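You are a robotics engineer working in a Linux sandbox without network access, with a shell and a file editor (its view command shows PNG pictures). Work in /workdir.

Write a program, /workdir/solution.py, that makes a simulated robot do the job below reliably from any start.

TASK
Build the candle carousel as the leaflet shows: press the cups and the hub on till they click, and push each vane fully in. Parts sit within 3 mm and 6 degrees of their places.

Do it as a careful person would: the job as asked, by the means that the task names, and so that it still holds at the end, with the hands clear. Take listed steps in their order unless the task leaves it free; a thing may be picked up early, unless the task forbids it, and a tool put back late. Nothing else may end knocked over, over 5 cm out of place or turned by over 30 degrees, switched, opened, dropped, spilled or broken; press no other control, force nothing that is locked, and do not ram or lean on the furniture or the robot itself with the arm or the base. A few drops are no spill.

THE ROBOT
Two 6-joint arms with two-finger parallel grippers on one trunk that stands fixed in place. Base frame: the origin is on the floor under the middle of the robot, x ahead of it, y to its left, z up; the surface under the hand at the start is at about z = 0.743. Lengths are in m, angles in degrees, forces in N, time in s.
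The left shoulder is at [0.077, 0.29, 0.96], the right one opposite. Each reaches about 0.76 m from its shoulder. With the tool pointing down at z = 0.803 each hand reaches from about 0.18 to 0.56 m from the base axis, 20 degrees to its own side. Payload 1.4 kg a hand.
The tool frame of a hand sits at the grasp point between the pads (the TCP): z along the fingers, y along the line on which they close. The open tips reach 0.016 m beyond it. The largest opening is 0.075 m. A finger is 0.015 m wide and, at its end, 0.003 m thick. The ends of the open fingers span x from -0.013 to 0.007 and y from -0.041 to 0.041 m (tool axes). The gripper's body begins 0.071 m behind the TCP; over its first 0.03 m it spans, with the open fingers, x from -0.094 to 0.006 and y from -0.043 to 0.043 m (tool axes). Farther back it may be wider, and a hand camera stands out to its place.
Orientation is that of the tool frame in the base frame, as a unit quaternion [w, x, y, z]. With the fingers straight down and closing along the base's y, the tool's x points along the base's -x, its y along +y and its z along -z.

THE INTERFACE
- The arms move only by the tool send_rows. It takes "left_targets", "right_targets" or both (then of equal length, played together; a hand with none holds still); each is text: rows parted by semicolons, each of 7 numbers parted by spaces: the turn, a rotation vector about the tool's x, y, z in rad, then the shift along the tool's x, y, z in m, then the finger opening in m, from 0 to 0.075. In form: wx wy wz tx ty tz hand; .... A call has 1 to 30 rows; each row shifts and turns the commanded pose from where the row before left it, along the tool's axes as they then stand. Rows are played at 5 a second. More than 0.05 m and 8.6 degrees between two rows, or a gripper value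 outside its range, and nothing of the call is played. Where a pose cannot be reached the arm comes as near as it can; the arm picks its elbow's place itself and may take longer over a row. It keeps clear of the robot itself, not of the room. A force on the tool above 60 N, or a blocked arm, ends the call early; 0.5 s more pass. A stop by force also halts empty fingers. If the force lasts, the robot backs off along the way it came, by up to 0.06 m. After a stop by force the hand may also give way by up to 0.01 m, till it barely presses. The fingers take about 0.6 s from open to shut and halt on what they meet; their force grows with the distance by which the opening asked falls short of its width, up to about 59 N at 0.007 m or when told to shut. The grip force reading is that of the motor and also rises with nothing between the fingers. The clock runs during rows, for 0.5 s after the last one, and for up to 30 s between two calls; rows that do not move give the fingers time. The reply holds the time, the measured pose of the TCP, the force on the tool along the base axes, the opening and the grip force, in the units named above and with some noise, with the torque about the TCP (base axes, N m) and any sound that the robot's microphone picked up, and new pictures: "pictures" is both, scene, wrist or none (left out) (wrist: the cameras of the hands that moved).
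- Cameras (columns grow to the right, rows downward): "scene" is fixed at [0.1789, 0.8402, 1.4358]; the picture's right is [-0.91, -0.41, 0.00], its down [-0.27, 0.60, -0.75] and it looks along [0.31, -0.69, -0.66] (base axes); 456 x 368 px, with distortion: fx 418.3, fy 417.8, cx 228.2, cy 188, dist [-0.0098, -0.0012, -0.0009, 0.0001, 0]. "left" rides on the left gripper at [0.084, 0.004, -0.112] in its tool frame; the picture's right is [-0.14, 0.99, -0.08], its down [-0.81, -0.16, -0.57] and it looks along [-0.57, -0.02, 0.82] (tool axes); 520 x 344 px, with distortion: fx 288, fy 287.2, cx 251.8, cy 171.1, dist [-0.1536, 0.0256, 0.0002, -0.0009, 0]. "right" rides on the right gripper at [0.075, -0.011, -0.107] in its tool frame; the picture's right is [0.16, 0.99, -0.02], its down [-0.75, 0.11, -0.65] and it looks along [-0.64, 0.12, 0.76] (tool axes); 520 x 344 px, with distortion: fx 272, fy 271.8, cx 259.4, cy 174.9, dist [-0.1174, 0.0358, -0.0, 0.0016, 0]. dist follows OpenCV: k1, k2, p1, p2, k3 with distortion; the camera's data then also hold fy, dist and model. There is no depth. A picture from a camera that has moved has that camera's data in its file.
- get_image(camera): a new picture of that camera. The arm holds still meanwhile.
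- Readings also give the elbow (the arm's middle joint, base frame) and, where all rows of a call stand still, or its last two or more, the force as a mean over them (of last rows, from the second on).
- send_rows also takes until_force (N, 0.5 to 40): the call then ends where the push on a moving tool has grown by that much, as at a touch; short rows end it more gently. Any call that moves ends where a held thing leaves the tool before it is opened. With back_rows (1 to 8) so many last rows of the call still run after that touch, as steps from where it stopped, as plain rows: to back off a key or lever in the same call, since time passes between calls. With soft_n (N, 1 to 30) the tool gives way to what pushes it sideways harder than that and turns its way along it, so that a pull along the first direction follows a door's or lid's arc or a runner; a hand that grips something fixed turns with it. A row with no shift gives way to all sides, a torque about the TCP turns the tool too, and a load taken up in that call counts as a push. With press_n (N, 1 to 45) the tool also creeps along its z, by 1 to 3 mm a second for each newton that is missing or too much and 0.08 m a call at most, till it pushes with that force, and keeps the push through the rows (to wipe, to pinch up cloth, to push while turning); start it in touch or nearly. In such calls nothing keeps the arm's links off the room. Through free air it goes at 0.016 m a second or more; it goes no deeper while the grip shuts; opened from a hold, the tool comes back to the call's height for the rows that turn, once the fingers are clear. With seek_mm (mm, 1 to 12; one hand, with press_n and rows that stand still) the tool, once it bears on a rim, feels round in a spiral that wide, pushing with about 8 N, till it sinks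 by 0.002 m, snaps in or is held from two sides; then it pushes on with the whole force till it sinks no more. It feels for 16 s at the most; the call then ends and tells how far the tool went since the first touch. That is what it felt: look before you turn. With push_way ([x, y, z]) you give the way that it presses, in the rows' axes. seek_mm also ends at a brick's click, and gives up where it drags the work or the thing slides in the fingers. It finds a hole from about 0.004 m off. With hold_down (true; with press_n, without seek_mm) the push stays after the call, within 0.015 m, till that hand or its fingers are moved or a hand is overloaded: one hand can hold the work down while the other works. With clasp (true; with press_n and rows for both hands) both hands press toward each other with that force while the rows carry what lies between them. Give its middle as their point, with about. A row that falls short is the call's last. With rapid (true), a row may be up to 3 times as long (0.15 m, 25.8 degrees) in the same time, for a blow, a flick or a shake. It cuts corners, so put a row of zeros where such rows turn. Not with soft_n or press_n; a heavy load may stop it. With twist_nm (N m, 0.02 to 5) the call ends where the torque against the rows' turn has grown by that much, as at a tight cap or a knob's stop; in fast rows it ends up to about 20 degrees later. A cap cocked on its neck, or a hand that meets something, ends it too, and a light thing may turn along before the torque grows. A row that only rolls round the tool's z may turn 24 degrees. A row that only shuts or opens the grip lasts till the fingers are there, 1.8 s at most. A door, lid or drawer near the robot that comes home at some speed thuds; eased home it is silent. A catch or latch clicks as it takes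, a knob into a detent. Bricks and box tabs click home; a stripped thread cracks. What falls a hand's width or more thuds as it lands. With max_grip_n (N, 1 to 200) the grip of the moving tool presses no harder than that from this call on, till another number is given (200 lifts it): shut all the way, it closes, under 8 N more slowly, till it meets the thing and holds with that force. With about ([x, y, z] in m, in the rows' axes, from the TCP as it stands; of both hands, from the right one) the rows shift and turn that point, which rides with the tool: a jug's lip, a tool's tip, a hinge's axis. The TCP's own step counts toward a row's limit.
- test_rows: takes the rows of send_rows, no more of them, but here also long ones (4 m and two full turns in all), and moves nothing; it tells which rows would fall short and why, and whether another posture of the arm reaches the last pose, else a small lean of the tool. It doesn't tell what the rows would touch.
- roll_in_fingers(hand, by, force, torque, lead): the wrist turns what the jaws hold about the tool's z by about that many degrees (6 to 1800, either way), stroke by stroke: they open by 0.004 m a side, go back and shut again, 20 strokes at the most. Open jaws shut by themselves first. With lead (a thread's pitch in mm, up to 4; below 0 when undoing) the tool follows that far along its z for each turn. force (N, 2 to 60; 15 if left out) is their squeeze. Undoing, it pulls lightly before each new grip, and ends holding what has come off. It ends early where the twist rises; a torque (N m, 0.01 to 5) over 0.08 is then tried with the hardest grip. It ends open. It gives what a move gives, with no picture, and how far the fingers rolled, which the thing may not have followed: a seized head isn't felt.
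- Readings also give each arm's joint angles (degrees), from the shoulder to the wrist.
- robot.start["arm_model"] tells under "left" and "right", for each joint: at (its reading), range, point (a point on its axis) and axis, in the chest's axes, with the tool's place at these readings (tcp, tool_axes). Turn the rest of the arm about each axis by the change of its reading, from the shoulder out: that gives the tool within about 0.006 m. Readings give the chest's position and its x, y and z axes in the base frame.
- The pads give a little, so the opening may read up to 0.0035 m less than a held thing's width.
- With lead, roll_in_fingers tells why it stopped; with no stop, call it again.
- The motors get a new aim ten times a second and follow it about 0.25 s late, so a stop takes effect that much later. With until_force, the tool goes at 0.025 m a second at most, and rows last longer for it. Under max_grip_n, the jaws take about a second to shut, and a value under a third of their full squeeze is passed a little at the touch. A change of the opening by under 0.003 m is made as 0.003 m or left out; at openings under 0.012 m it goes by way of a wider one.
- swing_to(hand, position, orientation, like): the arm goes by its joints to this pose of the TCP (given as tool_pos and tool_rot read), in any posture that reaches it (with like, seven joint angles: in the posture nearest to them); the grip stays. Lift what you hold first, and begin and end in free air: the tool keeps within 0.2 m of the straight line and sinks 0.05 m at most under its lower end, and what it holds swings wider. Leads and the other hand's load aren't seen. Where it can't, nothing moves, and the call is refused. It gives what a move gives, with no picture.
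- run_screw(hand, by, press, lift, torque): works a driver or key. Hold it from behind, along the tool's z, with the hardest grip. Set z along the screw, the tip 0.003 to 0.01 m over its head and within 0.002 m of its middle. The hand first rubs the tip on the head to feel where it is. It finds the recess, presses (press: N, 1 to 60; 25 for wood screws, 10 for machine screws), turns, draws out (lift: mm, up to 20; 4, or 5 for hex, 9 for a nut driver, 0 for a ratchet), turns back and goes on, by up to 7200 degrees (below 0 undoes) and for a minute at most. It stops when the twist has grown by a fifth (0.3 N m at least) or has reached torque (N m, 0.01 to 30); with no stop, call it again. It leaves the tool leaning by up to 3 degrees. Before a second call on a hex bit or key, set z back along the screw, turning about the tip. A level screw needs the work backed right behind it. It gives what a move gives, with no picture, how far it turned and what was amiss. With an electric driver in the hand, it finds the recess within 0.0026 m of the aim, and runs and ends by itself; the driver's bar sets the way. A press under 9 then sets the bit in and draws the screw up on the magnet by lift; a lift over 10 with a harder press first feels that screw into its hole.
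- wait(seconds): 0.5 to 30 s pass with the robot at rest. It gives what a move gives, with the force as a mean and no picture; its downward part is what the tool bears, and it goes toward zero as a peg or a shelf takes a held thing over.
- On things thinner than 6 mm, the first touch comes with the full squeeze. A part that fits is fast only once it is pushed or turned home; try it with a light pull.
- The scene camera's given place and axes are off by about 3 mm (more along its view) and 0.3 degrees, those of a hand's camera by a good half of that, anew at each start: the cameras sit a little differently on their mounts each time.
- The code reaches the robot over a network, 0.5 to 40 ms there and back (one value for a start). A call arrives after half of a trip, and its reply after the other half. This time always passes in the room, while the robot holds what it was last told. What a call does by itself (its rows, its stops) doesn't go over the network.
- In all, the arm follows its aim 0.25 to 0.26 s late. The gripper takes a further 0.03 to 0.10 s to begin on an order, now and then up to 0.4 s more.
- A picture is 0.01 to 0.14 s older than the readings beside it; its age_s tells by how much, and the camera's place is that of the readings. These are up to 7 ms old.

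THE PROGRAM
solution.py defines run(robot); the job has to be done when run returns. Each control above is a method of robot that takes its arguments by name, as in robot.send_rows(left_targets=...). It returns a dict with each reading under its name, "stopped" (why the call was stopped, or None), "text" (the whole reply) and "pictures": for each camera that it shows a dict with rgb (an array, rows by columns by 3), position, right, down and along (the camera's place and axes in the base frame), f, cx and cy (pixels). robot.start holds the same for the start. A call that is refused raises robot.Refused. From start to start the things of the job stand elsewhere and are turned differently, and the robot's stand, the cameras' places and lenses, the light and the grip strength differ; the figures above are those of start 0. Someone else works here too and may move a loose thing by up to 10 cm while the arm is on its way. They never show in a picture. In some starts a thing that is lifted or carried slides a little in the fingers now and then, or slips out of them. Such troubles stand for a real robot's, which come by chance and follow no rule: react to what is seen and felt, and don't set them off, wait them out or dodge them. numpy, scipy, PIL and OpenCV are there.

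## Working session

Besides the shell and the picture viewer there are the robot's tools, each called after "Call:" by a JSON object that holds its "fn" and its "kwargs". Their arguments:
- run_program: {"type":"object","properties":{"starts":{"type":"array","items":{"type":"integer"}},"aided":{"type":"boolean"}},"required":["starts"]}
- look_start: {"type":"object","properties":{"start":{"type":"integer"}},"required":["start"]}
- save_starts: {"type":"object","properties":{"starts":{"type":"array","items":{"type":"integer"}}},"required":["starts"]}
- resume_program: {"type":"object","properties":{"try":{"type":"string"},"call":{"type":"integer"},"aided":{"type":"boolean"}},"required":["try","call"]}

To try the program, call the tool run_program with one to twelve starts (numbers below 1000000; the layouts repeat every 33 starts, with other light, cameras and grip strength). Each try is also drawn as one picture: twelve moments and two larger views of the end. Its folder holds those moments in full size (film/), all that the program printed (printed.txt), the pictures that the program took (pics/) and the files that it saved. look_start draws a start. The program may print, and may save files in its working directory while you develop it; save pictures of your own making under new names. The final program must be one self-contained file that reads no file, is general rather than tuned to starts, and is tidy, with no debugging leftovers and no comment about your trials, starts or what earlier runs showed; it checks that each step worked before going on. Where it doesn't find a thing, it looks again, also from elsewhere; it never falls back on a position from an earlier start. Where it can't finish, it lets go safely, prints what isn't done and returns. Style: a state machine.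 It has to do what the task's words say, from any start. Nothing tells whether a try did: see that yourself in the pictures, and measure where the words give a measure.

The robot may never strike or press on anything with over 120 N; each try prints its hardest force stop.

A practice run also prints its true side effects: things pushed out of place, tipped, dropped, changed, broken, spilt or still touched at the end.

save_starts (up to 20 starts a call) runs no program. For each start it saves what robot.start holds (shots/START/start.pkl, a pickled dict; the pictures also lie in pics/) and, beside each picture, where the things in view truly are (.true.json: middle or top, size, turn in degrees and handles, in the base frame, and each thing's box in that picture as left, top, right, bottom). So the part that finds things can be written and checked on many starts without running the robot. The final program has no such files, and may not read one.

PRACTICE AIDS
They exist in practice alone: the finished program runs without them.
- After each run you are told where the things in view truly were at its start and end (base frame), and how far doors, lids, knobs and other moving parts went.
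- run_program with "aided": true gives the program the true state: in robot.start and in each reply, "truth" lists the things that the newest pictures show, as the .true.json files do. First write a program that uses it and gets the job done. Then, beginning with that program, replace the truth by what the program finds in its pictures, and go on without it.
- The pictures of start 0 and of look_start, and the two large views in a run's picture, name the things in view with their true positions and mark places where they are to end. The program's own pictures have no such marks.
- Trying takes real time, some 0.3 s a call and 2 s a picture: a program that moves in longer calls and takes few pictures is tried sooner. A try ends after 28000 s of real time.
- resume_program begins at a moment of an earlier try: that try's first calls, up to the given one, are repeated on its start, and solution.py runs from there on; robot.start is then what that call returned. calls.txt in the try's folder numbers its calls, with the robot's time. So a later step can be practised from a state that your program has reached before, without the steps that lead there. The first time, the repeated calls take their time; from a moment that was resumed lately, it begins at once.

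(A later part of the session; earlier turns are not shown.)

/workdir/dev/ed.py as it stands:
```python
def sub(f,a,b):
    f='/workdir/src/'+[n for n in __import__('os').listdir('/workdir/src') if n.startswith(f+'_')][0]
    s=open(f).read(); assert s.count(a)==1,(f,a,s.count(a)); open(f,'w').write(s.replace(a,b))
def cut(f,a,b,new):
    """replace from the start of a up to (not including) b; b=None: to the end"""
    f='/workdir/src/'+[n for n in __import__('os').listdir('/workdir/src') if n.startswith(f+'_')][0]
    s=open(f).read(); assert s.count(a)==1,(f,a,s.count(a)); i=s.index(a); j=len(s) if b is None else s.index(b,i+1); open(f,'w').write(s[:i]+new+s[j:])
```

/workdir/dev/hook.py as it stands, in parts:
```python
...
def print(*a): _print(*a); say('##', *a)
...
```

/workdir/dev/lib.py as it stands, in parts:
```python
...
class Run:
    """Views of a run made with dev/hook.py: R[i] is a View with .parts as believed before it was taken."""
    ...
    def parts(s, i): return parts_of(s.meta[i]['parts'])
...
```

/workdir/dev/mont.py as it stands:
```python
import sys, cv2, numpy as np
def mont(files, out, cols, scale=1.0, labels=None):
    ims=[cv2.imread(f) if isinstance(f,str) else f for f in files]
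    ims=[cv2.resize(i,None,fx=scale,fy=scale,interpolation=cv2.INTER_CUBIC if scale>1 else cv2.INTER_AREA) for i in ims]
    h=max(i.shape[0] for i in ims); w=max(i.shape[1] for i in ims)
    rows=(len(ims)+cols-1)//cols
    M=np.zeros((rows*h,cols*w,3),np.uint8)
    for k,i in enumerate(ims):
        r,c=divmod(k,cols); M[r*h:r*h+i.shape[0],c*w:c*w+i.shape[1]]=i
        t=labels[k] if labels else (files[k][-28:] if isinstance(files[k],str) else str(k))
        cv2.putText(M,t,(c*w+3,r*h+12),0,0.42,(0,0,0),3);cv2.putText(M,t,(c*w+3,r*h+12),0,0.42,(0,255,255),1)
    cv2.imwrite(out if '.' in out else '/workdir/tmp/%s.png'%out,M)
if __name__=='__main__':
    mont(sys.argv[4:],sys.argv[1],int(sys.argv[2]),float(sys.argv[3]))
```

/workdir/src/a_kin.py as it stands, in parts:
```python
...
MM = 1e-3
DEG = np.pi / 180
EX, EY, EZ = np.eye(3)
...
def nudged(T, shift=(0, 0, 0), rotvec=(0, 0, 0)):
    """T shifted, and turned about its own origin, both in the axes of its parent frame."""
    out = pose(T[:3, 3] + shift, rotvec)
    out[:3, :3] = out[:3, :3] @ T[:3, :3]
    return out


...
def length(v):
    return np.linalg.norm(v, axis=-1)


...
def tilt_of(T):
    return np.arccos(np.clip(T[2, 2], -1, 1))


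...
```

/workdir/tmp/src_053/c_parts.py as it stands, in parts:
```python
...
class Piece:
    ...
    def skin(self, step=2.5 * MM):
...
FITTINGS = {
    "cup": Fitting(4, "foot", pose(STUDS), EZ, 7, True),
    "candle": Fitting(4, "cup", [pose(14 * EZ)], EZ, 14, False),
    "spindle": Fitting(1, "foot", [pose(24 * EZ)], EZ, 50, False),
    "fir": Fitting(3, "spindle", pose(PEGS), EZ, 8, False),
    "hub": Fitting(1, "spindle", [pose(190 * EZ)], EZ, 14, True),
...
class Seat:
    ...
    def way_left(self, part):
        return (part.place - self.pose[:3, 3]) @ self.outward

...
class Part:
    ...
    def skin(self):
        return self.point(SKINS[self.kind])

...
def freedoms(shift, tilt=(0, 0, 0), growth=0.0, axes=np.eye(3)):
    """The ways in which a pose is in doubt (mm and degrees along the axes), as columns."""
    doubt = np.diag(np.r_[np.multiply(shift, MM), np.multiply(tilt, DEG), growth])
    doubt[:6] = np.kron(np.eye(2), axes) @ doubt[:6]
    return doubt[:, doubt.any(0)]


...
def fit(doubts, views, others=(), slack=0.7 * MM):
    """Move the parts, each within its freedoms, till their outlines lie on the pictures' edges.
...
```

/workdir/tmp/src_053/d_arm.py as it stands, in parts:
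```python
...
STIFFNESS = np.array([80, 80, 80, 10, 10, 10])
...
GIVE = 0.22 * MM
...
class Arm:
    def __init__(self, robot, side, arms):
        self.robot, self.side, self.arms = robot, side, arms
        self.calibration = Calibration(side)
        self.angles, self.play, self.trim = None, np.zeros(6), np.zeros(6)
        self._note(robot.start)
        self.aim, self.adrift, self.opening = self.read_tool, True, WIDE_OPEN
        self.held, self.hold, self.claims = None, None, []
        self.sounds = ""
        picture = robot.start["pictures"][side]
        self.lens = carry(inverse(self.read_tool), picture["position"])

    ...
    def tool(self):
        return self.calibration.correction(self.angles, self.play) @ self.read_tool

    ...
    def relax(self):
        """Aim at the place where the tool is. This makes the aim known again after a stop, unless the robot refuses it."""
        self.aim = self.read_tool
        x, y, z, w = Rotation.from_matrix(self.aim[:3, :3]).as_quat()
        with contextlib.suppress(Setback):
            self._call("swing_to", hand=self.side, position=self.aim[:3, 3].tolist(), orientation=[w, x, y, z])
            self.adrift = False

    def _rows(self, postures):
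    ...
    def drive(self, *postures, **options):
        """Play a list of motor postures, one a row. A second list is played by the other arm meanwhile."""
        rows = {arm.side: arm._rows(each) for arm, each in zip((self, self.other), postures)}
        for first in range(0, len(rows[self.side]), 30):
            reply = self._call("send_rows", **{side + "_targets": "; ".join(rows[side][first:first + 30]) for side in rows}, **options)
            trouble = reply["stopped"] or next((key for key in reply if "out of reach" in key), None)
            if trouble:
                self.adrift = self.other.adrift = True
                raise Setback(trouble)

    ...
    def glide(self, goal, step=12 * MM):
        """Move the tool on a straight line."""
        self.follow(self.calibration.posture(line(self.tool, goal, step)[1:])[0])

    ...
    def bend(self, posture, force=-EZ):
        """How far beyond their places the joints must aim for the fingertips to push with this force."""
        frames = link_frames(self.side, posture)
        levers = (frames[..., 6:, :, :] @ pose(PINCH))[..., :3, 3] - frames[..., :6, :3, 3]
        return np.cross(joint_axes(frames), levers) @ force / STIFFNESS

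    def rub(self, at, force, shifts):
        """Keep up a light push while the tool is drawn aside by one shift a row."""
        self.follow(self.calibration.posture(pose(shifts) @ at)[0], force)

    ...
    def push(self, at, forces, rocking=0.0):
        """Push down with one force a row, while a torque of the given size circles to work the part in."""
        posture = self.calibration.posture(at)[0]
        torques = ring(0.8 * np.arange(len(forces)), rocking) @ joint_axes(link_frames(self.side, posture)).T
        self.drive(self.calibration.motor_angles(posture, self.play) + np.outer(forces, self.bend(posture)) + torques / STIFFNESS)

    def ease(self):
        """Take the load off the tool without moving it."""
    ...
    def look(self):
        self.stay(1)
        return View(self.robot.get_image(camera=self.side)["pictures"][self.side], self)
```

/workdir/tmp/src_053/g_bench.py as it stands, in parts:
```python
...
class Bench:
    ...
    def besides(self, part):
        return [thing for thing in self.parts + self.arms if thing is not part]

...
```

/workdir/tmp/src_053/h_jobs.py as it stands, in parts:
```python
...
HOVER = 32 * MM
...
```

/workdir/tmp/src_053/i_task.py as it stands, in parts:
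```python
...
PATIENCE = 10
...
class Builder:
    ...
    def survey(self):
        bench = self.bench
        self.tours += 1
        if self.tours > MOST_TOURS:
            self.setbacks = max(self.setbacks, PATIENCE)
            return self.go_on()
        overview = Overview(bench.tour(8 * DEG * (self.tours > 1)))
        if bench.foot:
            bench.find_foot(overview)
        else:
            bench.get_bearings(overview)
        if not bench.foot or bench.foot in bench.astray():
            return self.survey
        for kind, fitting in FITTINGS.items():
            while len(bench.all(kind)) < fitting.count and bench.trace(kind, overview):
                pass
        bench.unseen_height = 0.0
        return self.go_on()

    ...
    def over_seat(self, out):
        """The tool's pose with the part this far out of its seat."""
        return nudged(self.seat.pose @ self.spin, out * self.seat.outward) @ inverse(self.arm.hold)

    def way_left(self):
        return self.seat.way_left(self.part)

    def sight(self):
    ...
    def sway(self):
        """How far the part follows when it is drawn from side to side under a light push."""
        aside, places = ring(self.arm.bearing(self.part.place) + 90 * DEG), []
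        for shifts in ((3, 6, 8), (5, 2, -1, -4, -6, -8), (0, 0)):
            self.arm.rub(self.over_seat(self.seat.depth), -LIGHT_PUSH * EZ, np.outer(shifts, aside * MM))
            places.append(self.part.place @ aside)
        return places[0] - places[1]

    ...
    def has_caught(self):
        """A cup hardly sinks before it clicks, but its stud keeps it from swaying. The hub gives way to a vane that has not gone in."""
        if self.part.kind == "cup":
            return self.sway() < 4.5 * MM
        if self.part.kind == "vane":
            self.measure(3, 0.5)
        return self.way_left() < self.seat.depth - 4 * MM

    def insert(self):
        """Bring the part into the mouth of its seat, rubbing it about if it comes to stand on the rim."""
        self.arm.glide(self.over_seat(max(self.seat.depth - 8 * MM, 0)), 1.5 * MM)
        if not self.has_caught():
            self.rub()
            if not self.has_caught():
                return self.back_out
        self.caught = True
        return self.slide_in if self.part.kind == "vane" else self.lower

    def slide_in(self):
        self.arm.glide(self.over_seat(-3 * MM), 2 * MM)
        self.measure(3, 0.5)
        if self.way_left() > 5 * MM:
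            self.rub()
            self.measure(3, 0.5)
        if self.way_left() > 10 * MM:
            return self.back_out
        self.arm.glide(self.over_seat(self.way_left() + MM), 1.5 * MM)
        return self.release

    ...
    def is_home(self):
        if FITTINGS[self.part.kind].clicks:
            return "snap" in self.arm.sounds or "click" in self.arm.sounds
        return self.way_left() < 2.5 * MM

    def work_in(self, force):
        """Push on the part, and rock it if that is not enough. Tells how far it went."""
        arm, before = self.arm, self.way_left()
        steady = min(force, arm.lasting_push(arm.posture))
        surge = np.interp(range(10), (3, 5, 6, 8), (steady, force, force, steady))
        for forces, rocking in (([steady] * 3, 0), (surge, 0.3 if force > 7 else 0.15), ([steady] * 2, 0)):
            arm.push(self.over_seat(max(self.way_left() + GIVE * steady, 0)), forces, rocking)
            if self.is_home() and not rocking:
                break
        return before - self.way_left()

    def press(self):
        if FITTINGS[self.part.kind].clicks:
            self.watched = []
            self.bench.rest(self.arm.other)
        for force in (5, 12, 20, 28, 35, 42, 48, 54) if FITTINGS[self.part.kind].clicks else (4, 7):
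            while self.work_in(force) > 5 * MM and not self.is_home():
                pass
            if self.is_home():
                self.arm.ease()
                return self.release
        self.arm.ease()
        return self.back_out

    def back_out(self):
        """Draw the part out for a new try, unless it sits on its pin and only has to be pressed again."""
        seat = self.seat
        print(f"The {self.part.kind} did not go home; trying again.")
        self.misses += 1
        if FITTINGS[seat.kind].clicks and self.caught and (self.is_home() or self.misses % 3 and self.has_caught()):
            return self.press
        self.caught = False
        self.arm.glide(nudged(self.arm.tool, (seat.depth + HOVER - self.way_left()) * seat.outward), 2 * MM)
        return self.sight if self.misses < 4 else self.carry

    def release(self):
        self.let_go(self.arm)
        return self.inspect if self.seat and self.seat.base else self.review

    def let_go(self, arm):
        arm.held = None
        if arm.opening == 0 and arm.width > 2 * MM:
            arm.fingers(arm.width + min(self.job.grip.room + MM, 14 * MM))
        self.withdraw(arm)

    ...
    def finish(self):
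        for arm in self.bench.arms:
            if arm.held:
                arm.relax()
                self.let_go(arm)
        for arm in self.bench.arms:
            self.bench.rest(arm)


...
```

View /workdir/tmp/a.png

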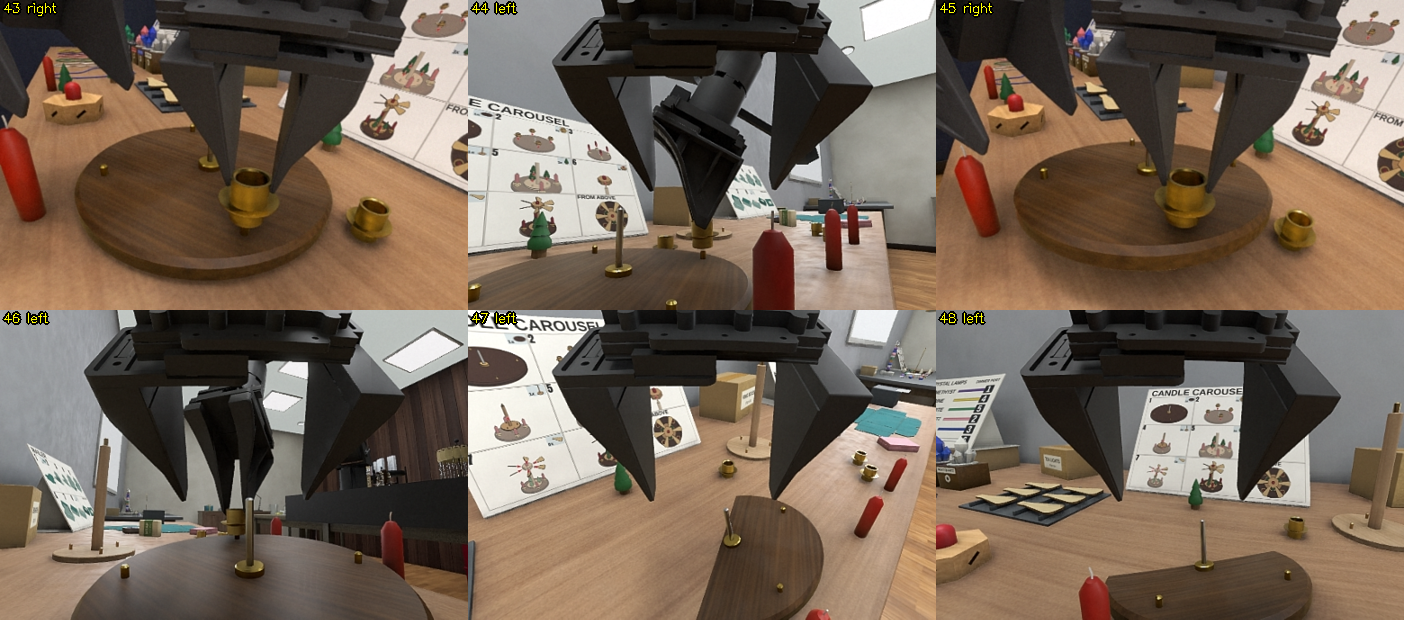

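```bash
cd /workdir && for r in 107 108; do echo == $r; awk '/^choose/{h=$0} /did not go home/{print h; for(i=n-5;i<=n;i++) if(L[i]!~/fit /)print L[i]} {L[++n]=$0}' runs/053_start$r/dev.txt | cut -c1-170; done; echo; grep -h "sway\|  rub" runs/053_start10[78]/dev.txt | cut -c1-130
```

```text
== 107
choose t751 c610 JOB carry right fir [275.2 263.5 731.2] -> [389.3 -27.  762.6] pitch 45 cost 0.3
    seen rel [-0.5  0.5 12.7] [-0.2  0.   0.2]
    seen rel [-0.5  0.  12.5] [ 0.1 -0.2  0. ]
  align t812 c655 rel [-0.3 -0.  10.4] [-0.1  0.3 -0.1]
    rub rel [7.  0.2 8.9] [ 0.2 -1.4 -0.8] rel [-2.1 -2.   4. ] [-0.5  0.9  0.1]
  insert t825 c658 rel [-2.1 -2.   4. ] [-0.5  0.9  0.1]
choose t854 c690 JOB carry left fir [ 331.3 -241.7  731.5] -> [379.1  44.6 763. ] pitch 45 cost 0.2
    seen rel [-0.8  0.2 19.8] [ 0.9  0.8 -0. ]
    seen rel [ 0.4 -0.6 12.9] [-0.5 -1.4  0.3]
  align t911 c733 rel [-0.5 -0.4 10.4] [-0.1  0.1  0. ]
    rub rel [3.  1.4 8.4] [ 0.2 -0.9  0.5] rel [-2.3 -0.2  4.8] [ 0.   0.4 -0.2]
  insert t924 c736 rel [-2.3 -0.2  4.8] [ 0.   0.4 -0.2]
choose t854 c690 JOB carry left fir [ 331.3 -241.7  731.5] -> [379.1  44.6 763. ] pitch 45 cost 0.2
    seen rel [-0.9  0.2 19.8] [ 0.5 -0.2  0.2]
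    seen rel [-1.4 -0.3 12.8] [ 0.1 -0.1  0.1]
  align t940 c754 rel [-0.2  0.7 10.9] [ 0.1 -0.1 -0.1]
    rub rel [4.6 1.8 9.6] [ 0.  -1.4  0.6] rel [-1.6  0.8  6.1] [ 0.1  0.8 -0.3]
  insert t953 c757 rel [-1.6  0.8  6.1] [ 0.1  0.8 -0.3]
== 108
choose t544 c456 JOB carry left candle [244.9 -58.8 744.2] -> [461.8 -34.4 773.7] pitch 29 cost 0.0
    seen rel [ 1.4  1.  24. ] [ 0.4  0.5 -0. ]
    seen rel [-0.8 -0.5 16.7] [0.2 0.3 0.4]
  align t582 c493 rel [-0.1 -0.9 15.9] [-0. -0. -0.]
    rub rel [ 1.3 -1.9 12.9] [-0.2 -0.2  0. ] rel [-0.7  0.8 11.7] [0.1 0.5 0.4]
  insert t596 c496 rel [-0.7  0.8 11.7] [0.1 0.5 0.4]
choose t715 c596 JOB carry right spindle [ 529.  -247.6  745.1] -> [ 409.9 -102.1  765.3] pitch 29 cost 0.0
      push 4 0.1 left 24.8 [-1.3 -0.3  0.4]
      push 4 0.0 left 24.5 [1.6 0.2 2.7]
      push 7 0.0 left 23.9 [1.8 1.7 6.8]
      push 7 0.1 left 22.2 [2.3 2.2 4.8]
      push 7 0.0 left 22.1 [0.3 1.  5. ]
  press t777 c649 rel [ 0.6 -1.2 22.9] [-0.2  0.   0.1]
choose t715 c596 JOB carry right spindle [ 529.  -247.6  745.1] -> [ 409.9 -102.1  765.3] pitch 29 cost 0.0
    seen rel [-0.4  0.3 55.8] [-0.   0.2  0.4]
    seen rel [-0.8 -1.9 50.8] [-0.3  0.3 -0.2]
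  align t801 c673 rel [ 0.8 -0.5 51.2] [0.1 0.  0.2]
    rub rel [ 2.1 -0.3 47.1] [ 0.2 -0.3  0.1] rel [-1.5  0.4 43.5] [0.3 0.6 0.3]
  insert t814 c676 rel [-1.5  0.4 43.5] [0.3 0.6 0.3]

    sway 2.3 rel [-0.4  0.1  6.3] [-0.3 -0.   0. ]
    sway 2.2 rel [0.4 0.8 6.1] [ 0.2 -0.2  0.1]
    sway 2.6 rel [0.9 0.3 6. ] [ 0.2 -0.2 -0. ]
    sway 1.9 rel [-0.3 -0.3  6.9] [-0.1 -0.4 -0.1]
    rub rel [ 1.5  2.6 11.3] [ 0.6 -0.3  0.1] rel [-1.7 -2.4  8.4] [-0.4  0.4 -0.2]
    rub rel [7.  0.2 8.9] [ 0.2 -1.4 -0.8] rel [-2.1 -2.   4. ] [-0.5  0.9  0.1]
    rub rel [3.  1.4 8.4] [ 0.2 -0.9  0.5] rel [-2.3 -0.2  4.8] [ 0.   0.4 -0.2]
    rub rel [4.6 1.8 9.6] [ 0.  -1.4  0.6] rel [-1.6  0.8  6.1] [ 0.1  0.8 -0.3]
    rub rel [19.9  0.1 -0.3] [ 0.5 -1.  -1.1] rel [11.8 -2.1  0.9] [-0.3  1.5  0.3]
    sway 2.6 rel [ 0.9 -0.4  4.8] [-0.5 -0.3  0.1]
    sway 2.3 rel [ 0.7 -0.5  6.9] [ 0.1 -0.2 -0.1]
    sway 2.9 rel [1.2 0.2 6. ] [ 0.1 -0.4 -0.1]
    sway 2.3 rel [0.4 0.3 7.2] [ 0.  -0.2 -0. ]
    rub rel [ 1.3 -1.9 12.9] [-0.2 -0.2  0. ] rel [-0.7  0.8 11.7] [0.1 0.5 0.4]
    rub rel [ 1.  -0.4 11.6] [-0.2 -0.2  0.1] rel [-1.6  1.8  6.9] [0.6 0.5 0.2]
    rub rel [ 1.4 -0.1 11.1] [ 0.2 -0.6  0. ] rel [-2.  -1.3  7.2] [-0.1  0.5 -0. ]
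    rub rel [ 2.1 -0.3 47.1] [ 0.2 -0.3  0.1] rel [-1.5  0.4 43.5] [0.3 0.6 0.3]
    rub rel [-0.3 -1.6  8. ] [-0.3 -0.3 -0.1] rel [-3.3  3.4  0.8] [1.1 0.8 0.1]
    rub rel [19.3  0.3 -0.5] [0.2 0.  0.3] rel [11.7  0.9 -0.5] [-0.2  1.6 -0.6]
    rub rel [18.6 -0.4 -0.6] [ 0.4 -0.1 -0.2] rel [12.  -0.5  5.9] [-0.3  1.7 -0.1]
    rub rel [15.6  0.2 -0.1] [ 0.3 -0.4  0.5] rel [8.3 0.6 4.4] [-0.5  1.5 -0.9]
```

```bash
cd /workdir && awk '/^choose t715/,/spindle is fitted/' runs/053_start108/dev.txt | grep -v "fit " | cut -c1-130; for r in runs/048* runs/053*; do awk -v r=$r '/^choose/{k=$7} /  push/{if(k!="cup"&&k!="hub"&&$2>=7&&$3==0) s=s" "substr(k,1,3)":"$5} END{print r,s}' $r/dev.txt; done | cut -c1-250
```

```text
choose t715 c596 JOB carry right spindle [ 529.  -247.6  745.1] -> [ 409.9 -102.1  765.3] pitch 29 cost 0.0
  approach t734 c609 miss [ 0.4 -0.6 -0.4]
  grasp t736 c610 width 15.6 of 17.1
  lift t739 c612 
  carry t743 c615 hold [-0.2  0.6  0.1] [ 0.5 -0.   0.5]
  sight t750 c620 rel [-1.8 -6.8 77.1] [-0.6  1.1 -0.1]
    seen rel [ 0.3 -1.1 55.3] [-0.1  0.2 -0.3]
    seen rel [-0.5 -1.9 52.2] [-0.3  0.2 -0.2]
  align t760 c637 rel [ 1.1 -1.7 50.8] [0.  0.  0.3]
  insert t762 c638 rel [ 0.7 -1.9 40.5] [-0.   0.2  0.1]
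  lower t766 c641 rel [ 0.7 -0.5 27.7] [ 0.1 -0.   0.1]
      push 4 0.0 left 27.1 [-0.9 -0.5  1.1]
      push 4 0.1 left 24.8 [-1.3 -0.3  0.4]
      push 4 0.0 left 24.5 [1.6 0.2 2.7]
      push 7 0.0 left 23.9 [1.8 1.7 6.8]
      push 7 0.1 left 22.2 [2.3 2.2 4.8]
      push 7 0.0 left 22.1 [0.3 1.  5. ]
  press t777 c649 rel [ 0.6 -1.2 22.9] [-0.2  0.   0.1]
## The spindle did not go home; trying again.
  back_out t784 c650 
  sight t790 c655 rel [ 0.9 -2.4 77.2] [-0.3 -0.1 -3.2]
    seen rel [-0.4  0.3 55.8] [-0.   0.2  0.4]
    seen rel [-0.8 -1.9 50.8] [-0.3  0.3 -0.2]
  align t801 c673 rel [ 0.8 -0.5 51.2] [0.1 0.  0.2]
    rub rel [ 2.1 -0.3 47.1] [ 0.2 -0.3  0.1] rel [-1.5  0.4 43.5] [0.3 0.6 0.3]
  insert t814 c676 rel [-1.5  0.4 43.5] [0.3 0.6 0.3]
## The spindle did not go home; trying again.
  back_out t818 c677 
  sight t826 c682 rel [ 0.1 -1.  77.7] [-0.1  1.  -0.3]
    seen rel [ 1.7 -1.2 58.5] [ 0.1  0.9 -0.2]
    seen rel [ 0.9 -0.5 52.2] [ 0.1 -0.1 -0.3]
  align t835 c698 rel [ 0.2 -1.9 50. ] [-0.2  0.1 -0.1]
  insert t838 c699 rel [ 0.5 -0.1 42.3] [0.1 0.  0. ]
  lower t839 c700 rel [ 1.3 -1.1 39.5] [ 0.2 -0.1 -0.1]
      push 4 0.0 left 35.2 [1.4 0.6 0.5]
      push 4 0.1 left 29.3 [-0.7 -0.5 -1.5]
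      push 4 0.0 left 24.6 [ 1.6  0.2 -0.1]
      push 4 0.0 left 22.0 [-0.   0.1  1.5]
      push 4 0.1 left 17.3 [-1.9 -0.5 -1.9]
      push 4 0.0 left 14.9 [4.7 3.1 3.3]
      push 4 0.0 left 13.0 [2.5 1.6 2.8]
      push 4 0.1 left 10.0 [1.8 0.8 1.4]
      push 4 0.0 left 9.3 [0.2 0.6 0.8]
      push 4 0.0 left 8.8 [1.6 0.8 3. ]
      push 4 0.1 left 6.4 [ 0.4 -0.2 -0.5]
      push 4 0.0 left 5.6 [-0.5  0.5  1.7]
      push 7 0.0 left 4.4 [1.6 1.2 3.8]
      push 7 0.1 left 0.1 [-0.3  0.   1.6]
      push 7 0.0 left -0.4 [3.6 3.1 7.9]
  press t864 c717 rel [ 1.  -1.3  0.6] [-0.5  0.   0.3]
  release t867 c719 
    seen rel [-1.1  1.2  0.5] [-1.2 -0.6  0.3]
## A spindle is fitted.
runs/048_start100 
runs/048_start101 
runs/048_start102 
runs/048_start103  spi:50.6 spi:50.4 spi:51.4 spi:51.2 spi:49.9 spi:49.8 spi:17.3 spi:-2.3 fir:9.2 fir:8.7
runs/048_start104 
runs/048_start105 
runs/048_start106 
runs/048_start99 
runs/053_start107 
runs/053_start108  spi:23.9 spi:22.1 spi:4.4 spi:-0.4
runs/053_start109 
runs/053_start110 
```

```bash
cd /workdir/dev && cat > _e.py <<'E'
from ed import *
sub('d','''        self.sounds = ""
        picture''','''        self.sounds, self.pushing = "", 0.0
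        picture''')
sub('d','''        rows = {arm.side: arm._rows(each)''','''        self.pushing = 0.0
        rows = {arm.side: arm._rows(each)''')
sub('d','''np.outer(forces, self.bend(posture)) + torques / STIFFNESS)
''','''np.outer(forces, self.bend(posture)) + torques / STIFFNESS)
        self.pushing = forces[-1]
''')
sub('i','''        return self.seat.way_left(self.part)
''','''        """How far the part is out of its seat. Under a push the arm gives more than its motors tell."""
        return self.seat.way_left(self.part) + GIVE * self.arm.pushing
''')
sub('i','return self.sway() < 4.5 * MM','return self.sway() < 9 * MM')
cut('i','''        self.arm.glide(self.over_seat(max(self.seat.depth - 8 * MM, 0)), 1.5 * MM)''','''    def slide_in''','''        for rubbing in (False, True):
            if rubbing:
                self.rub()
            self.arm.glide(self.over_seat(max(self.seat.depth - (8 + 3 * rubbing) * MM, -2 * MM * rubbing)), 1.5 * MM)
            self.caught = self.has_caught()
            if self.caught:
                return self.slide_in if self.part.kind == "vane" else self.lower
        return self.back_out

''')
sub('i','return self.way_left() < 2.5 * MM','return self.way_left() < 3.4 * MM')
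sub('i','max(self.way_left() + GIVE * steady, 0)','max(self.way_left(), 0)')
sub('i','''else (4, 7):
            while self.work_in(force) > 5 * MM''','''else (4, 7, 12, 18):
            while self.work_in(force) > 4 * MM''')
cut('i','''    def back_out(self):''','''    def release(self):''','''    def base_clings(self, rise):
        """Whether a light base has come along with the part that was raised off it."""
        base = self.seat.base
        trial, views = Part(base.kind, base.pose, base.scale), [self.arm.look()]
        for doubt in (0.4 * rise / MM, 1.5):
            share = fit({trial: freedoms((3, 3, doubt), (doubt / 3, doubt / 3, 1))}, views, self.bench.besides(base))[0]
        return share > 0.4 and (trial.seats[base.seats.index(self.seat)].mouth - self.seat.mouth)[2] > rise / 2

    def back_out(self):
        """Draw the part out for a new try, unless it sits on its pin and only has to be pressed again."""
        arm, seat, clicks = self.arm, self.seat, FITTINGS[self.seat.kind].clicks
        print(f"The {self.part.kind} did not go home; trying again.")
        self.misses += 1
        if clicks and self.caught and (self.is_home() or self.misses % 3 and self.has_caught()):
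            return self.press
        if clicks and self.way_left() < seat.depth + 3 * MM:
            start = arm.tool
            arm.glide(nudged(start, (seat.depth + 7 * MM) * EZ), 1.5 * MM)
            self.caught = self.base_clings(arm.tool[2, 3] - start[2, 3])
            if self.caught:
                arm.glide(start, 1.5 * MM)
                return self.lower if self.misses < PATIENCE else self.finish
        self.caught = False
        arm.glide(nudged(arm.tool, (seat.depth + HOVER - self.way_left()) * seat.outward), 2 * MM)
        return self.sight if self.misses < 4 else self.carry

''')
sub('i','''            self.setbacks = max(self.setbacks, PATIENCE)
''','''            self.setbacks, bench.unseen_height = max(self.setbacks, PATIENCE), 0.0
''')
sub('i','''                arm.relax()
                self.let_go(arm)
''','''                arm.relax()
                self.bench.rise(arm, min(self.bench.table + 7 * MM - arm.held.skin()[:, 2].min(), 0))
                self.let_go(arm)
''')
E
python3 _e.py; cat > _t.py <<'E'
from lib import *
R=Run('053_start110')
for i in (43,45):
    P=R.parts(i); base=P[0]; cup=min((p for p in P if p.kind=='cup'),key=lambda p:length(p.place-R[i].tool[:3,3])); k=np.argmin([length(s.mouth-cup.place) for s in base.seats])
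    for rise in (14,30):
        trial=Part('foot',base.pose,base.scale)
        for doubt in (0.4*rise,1.5): s=fit({trial:freedoms((3,3,doubt),(doubt/3,doubt/3,1))},[R[i]],P[1:])[0]
        print(i,rise,s,(trial.seats[k].mouth-base.seats[k].mouth)*1000,(cup.place-base.seats[k].mouth)*1000,tilt_of(trial.pose)/DEG)
E
OMP_NUM_THREADS=1 python3 _t.py
```

```text
43 14 0.7373941374317071 [-0.81 -3.44 -0.57] [ 0.21 -0.02  4.47] 0.3225797948140304
43 30 0.7365980872855266 [-0.8  -3.46 -0.56] [ 0.21 -0.02  4.47] 0.30709639435744046
45 14 0.237851614616491 [-1.84 -0.02  1.84] [-6.24 -7.86 27.22] 2.5462378160785257
45 30 0.632142995948237 [-6.34 -7.35 29.57] [-6.24 -7.86 27.22] 10.093102216262997
```

```bash
cd /workdir && cat src/*.py dev/hook.py > solution.py && python3 -c "
import ast;ast.parse(open('solution.py').read())" && cd dev && OMP_NUM_THREADS=1 timeout 500 python3 pl.py 46 2>&1 | tail -8; cp -r ../src ../tmp/src_054
```

```text
46 [0.42 0.  ] n 29 44s [Lfoo29 70] Rcup21 Rcup21 Lcup37 Rcup21 Rcan29 Rcan29 Lcan29 Lcan21 Rspi37 Rfir45 [Rspi29 15] Lfir45 Rfir63:3.2 Lhub29 Lvan8:1.1 [Lvan35 47] Lvan0 [Lvan50 106] [Rhub29 45] Lvan8:1.3 [Rhub29 45] Lvan16 [Lvan30 47] [Lhub29 60] Lvan16 [Lvan45 97] [Lhub29 60] Lvan16
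   prods 2s l80/20+r-99/20 l20/45+r-159/13 l140/13+r-39/30
```

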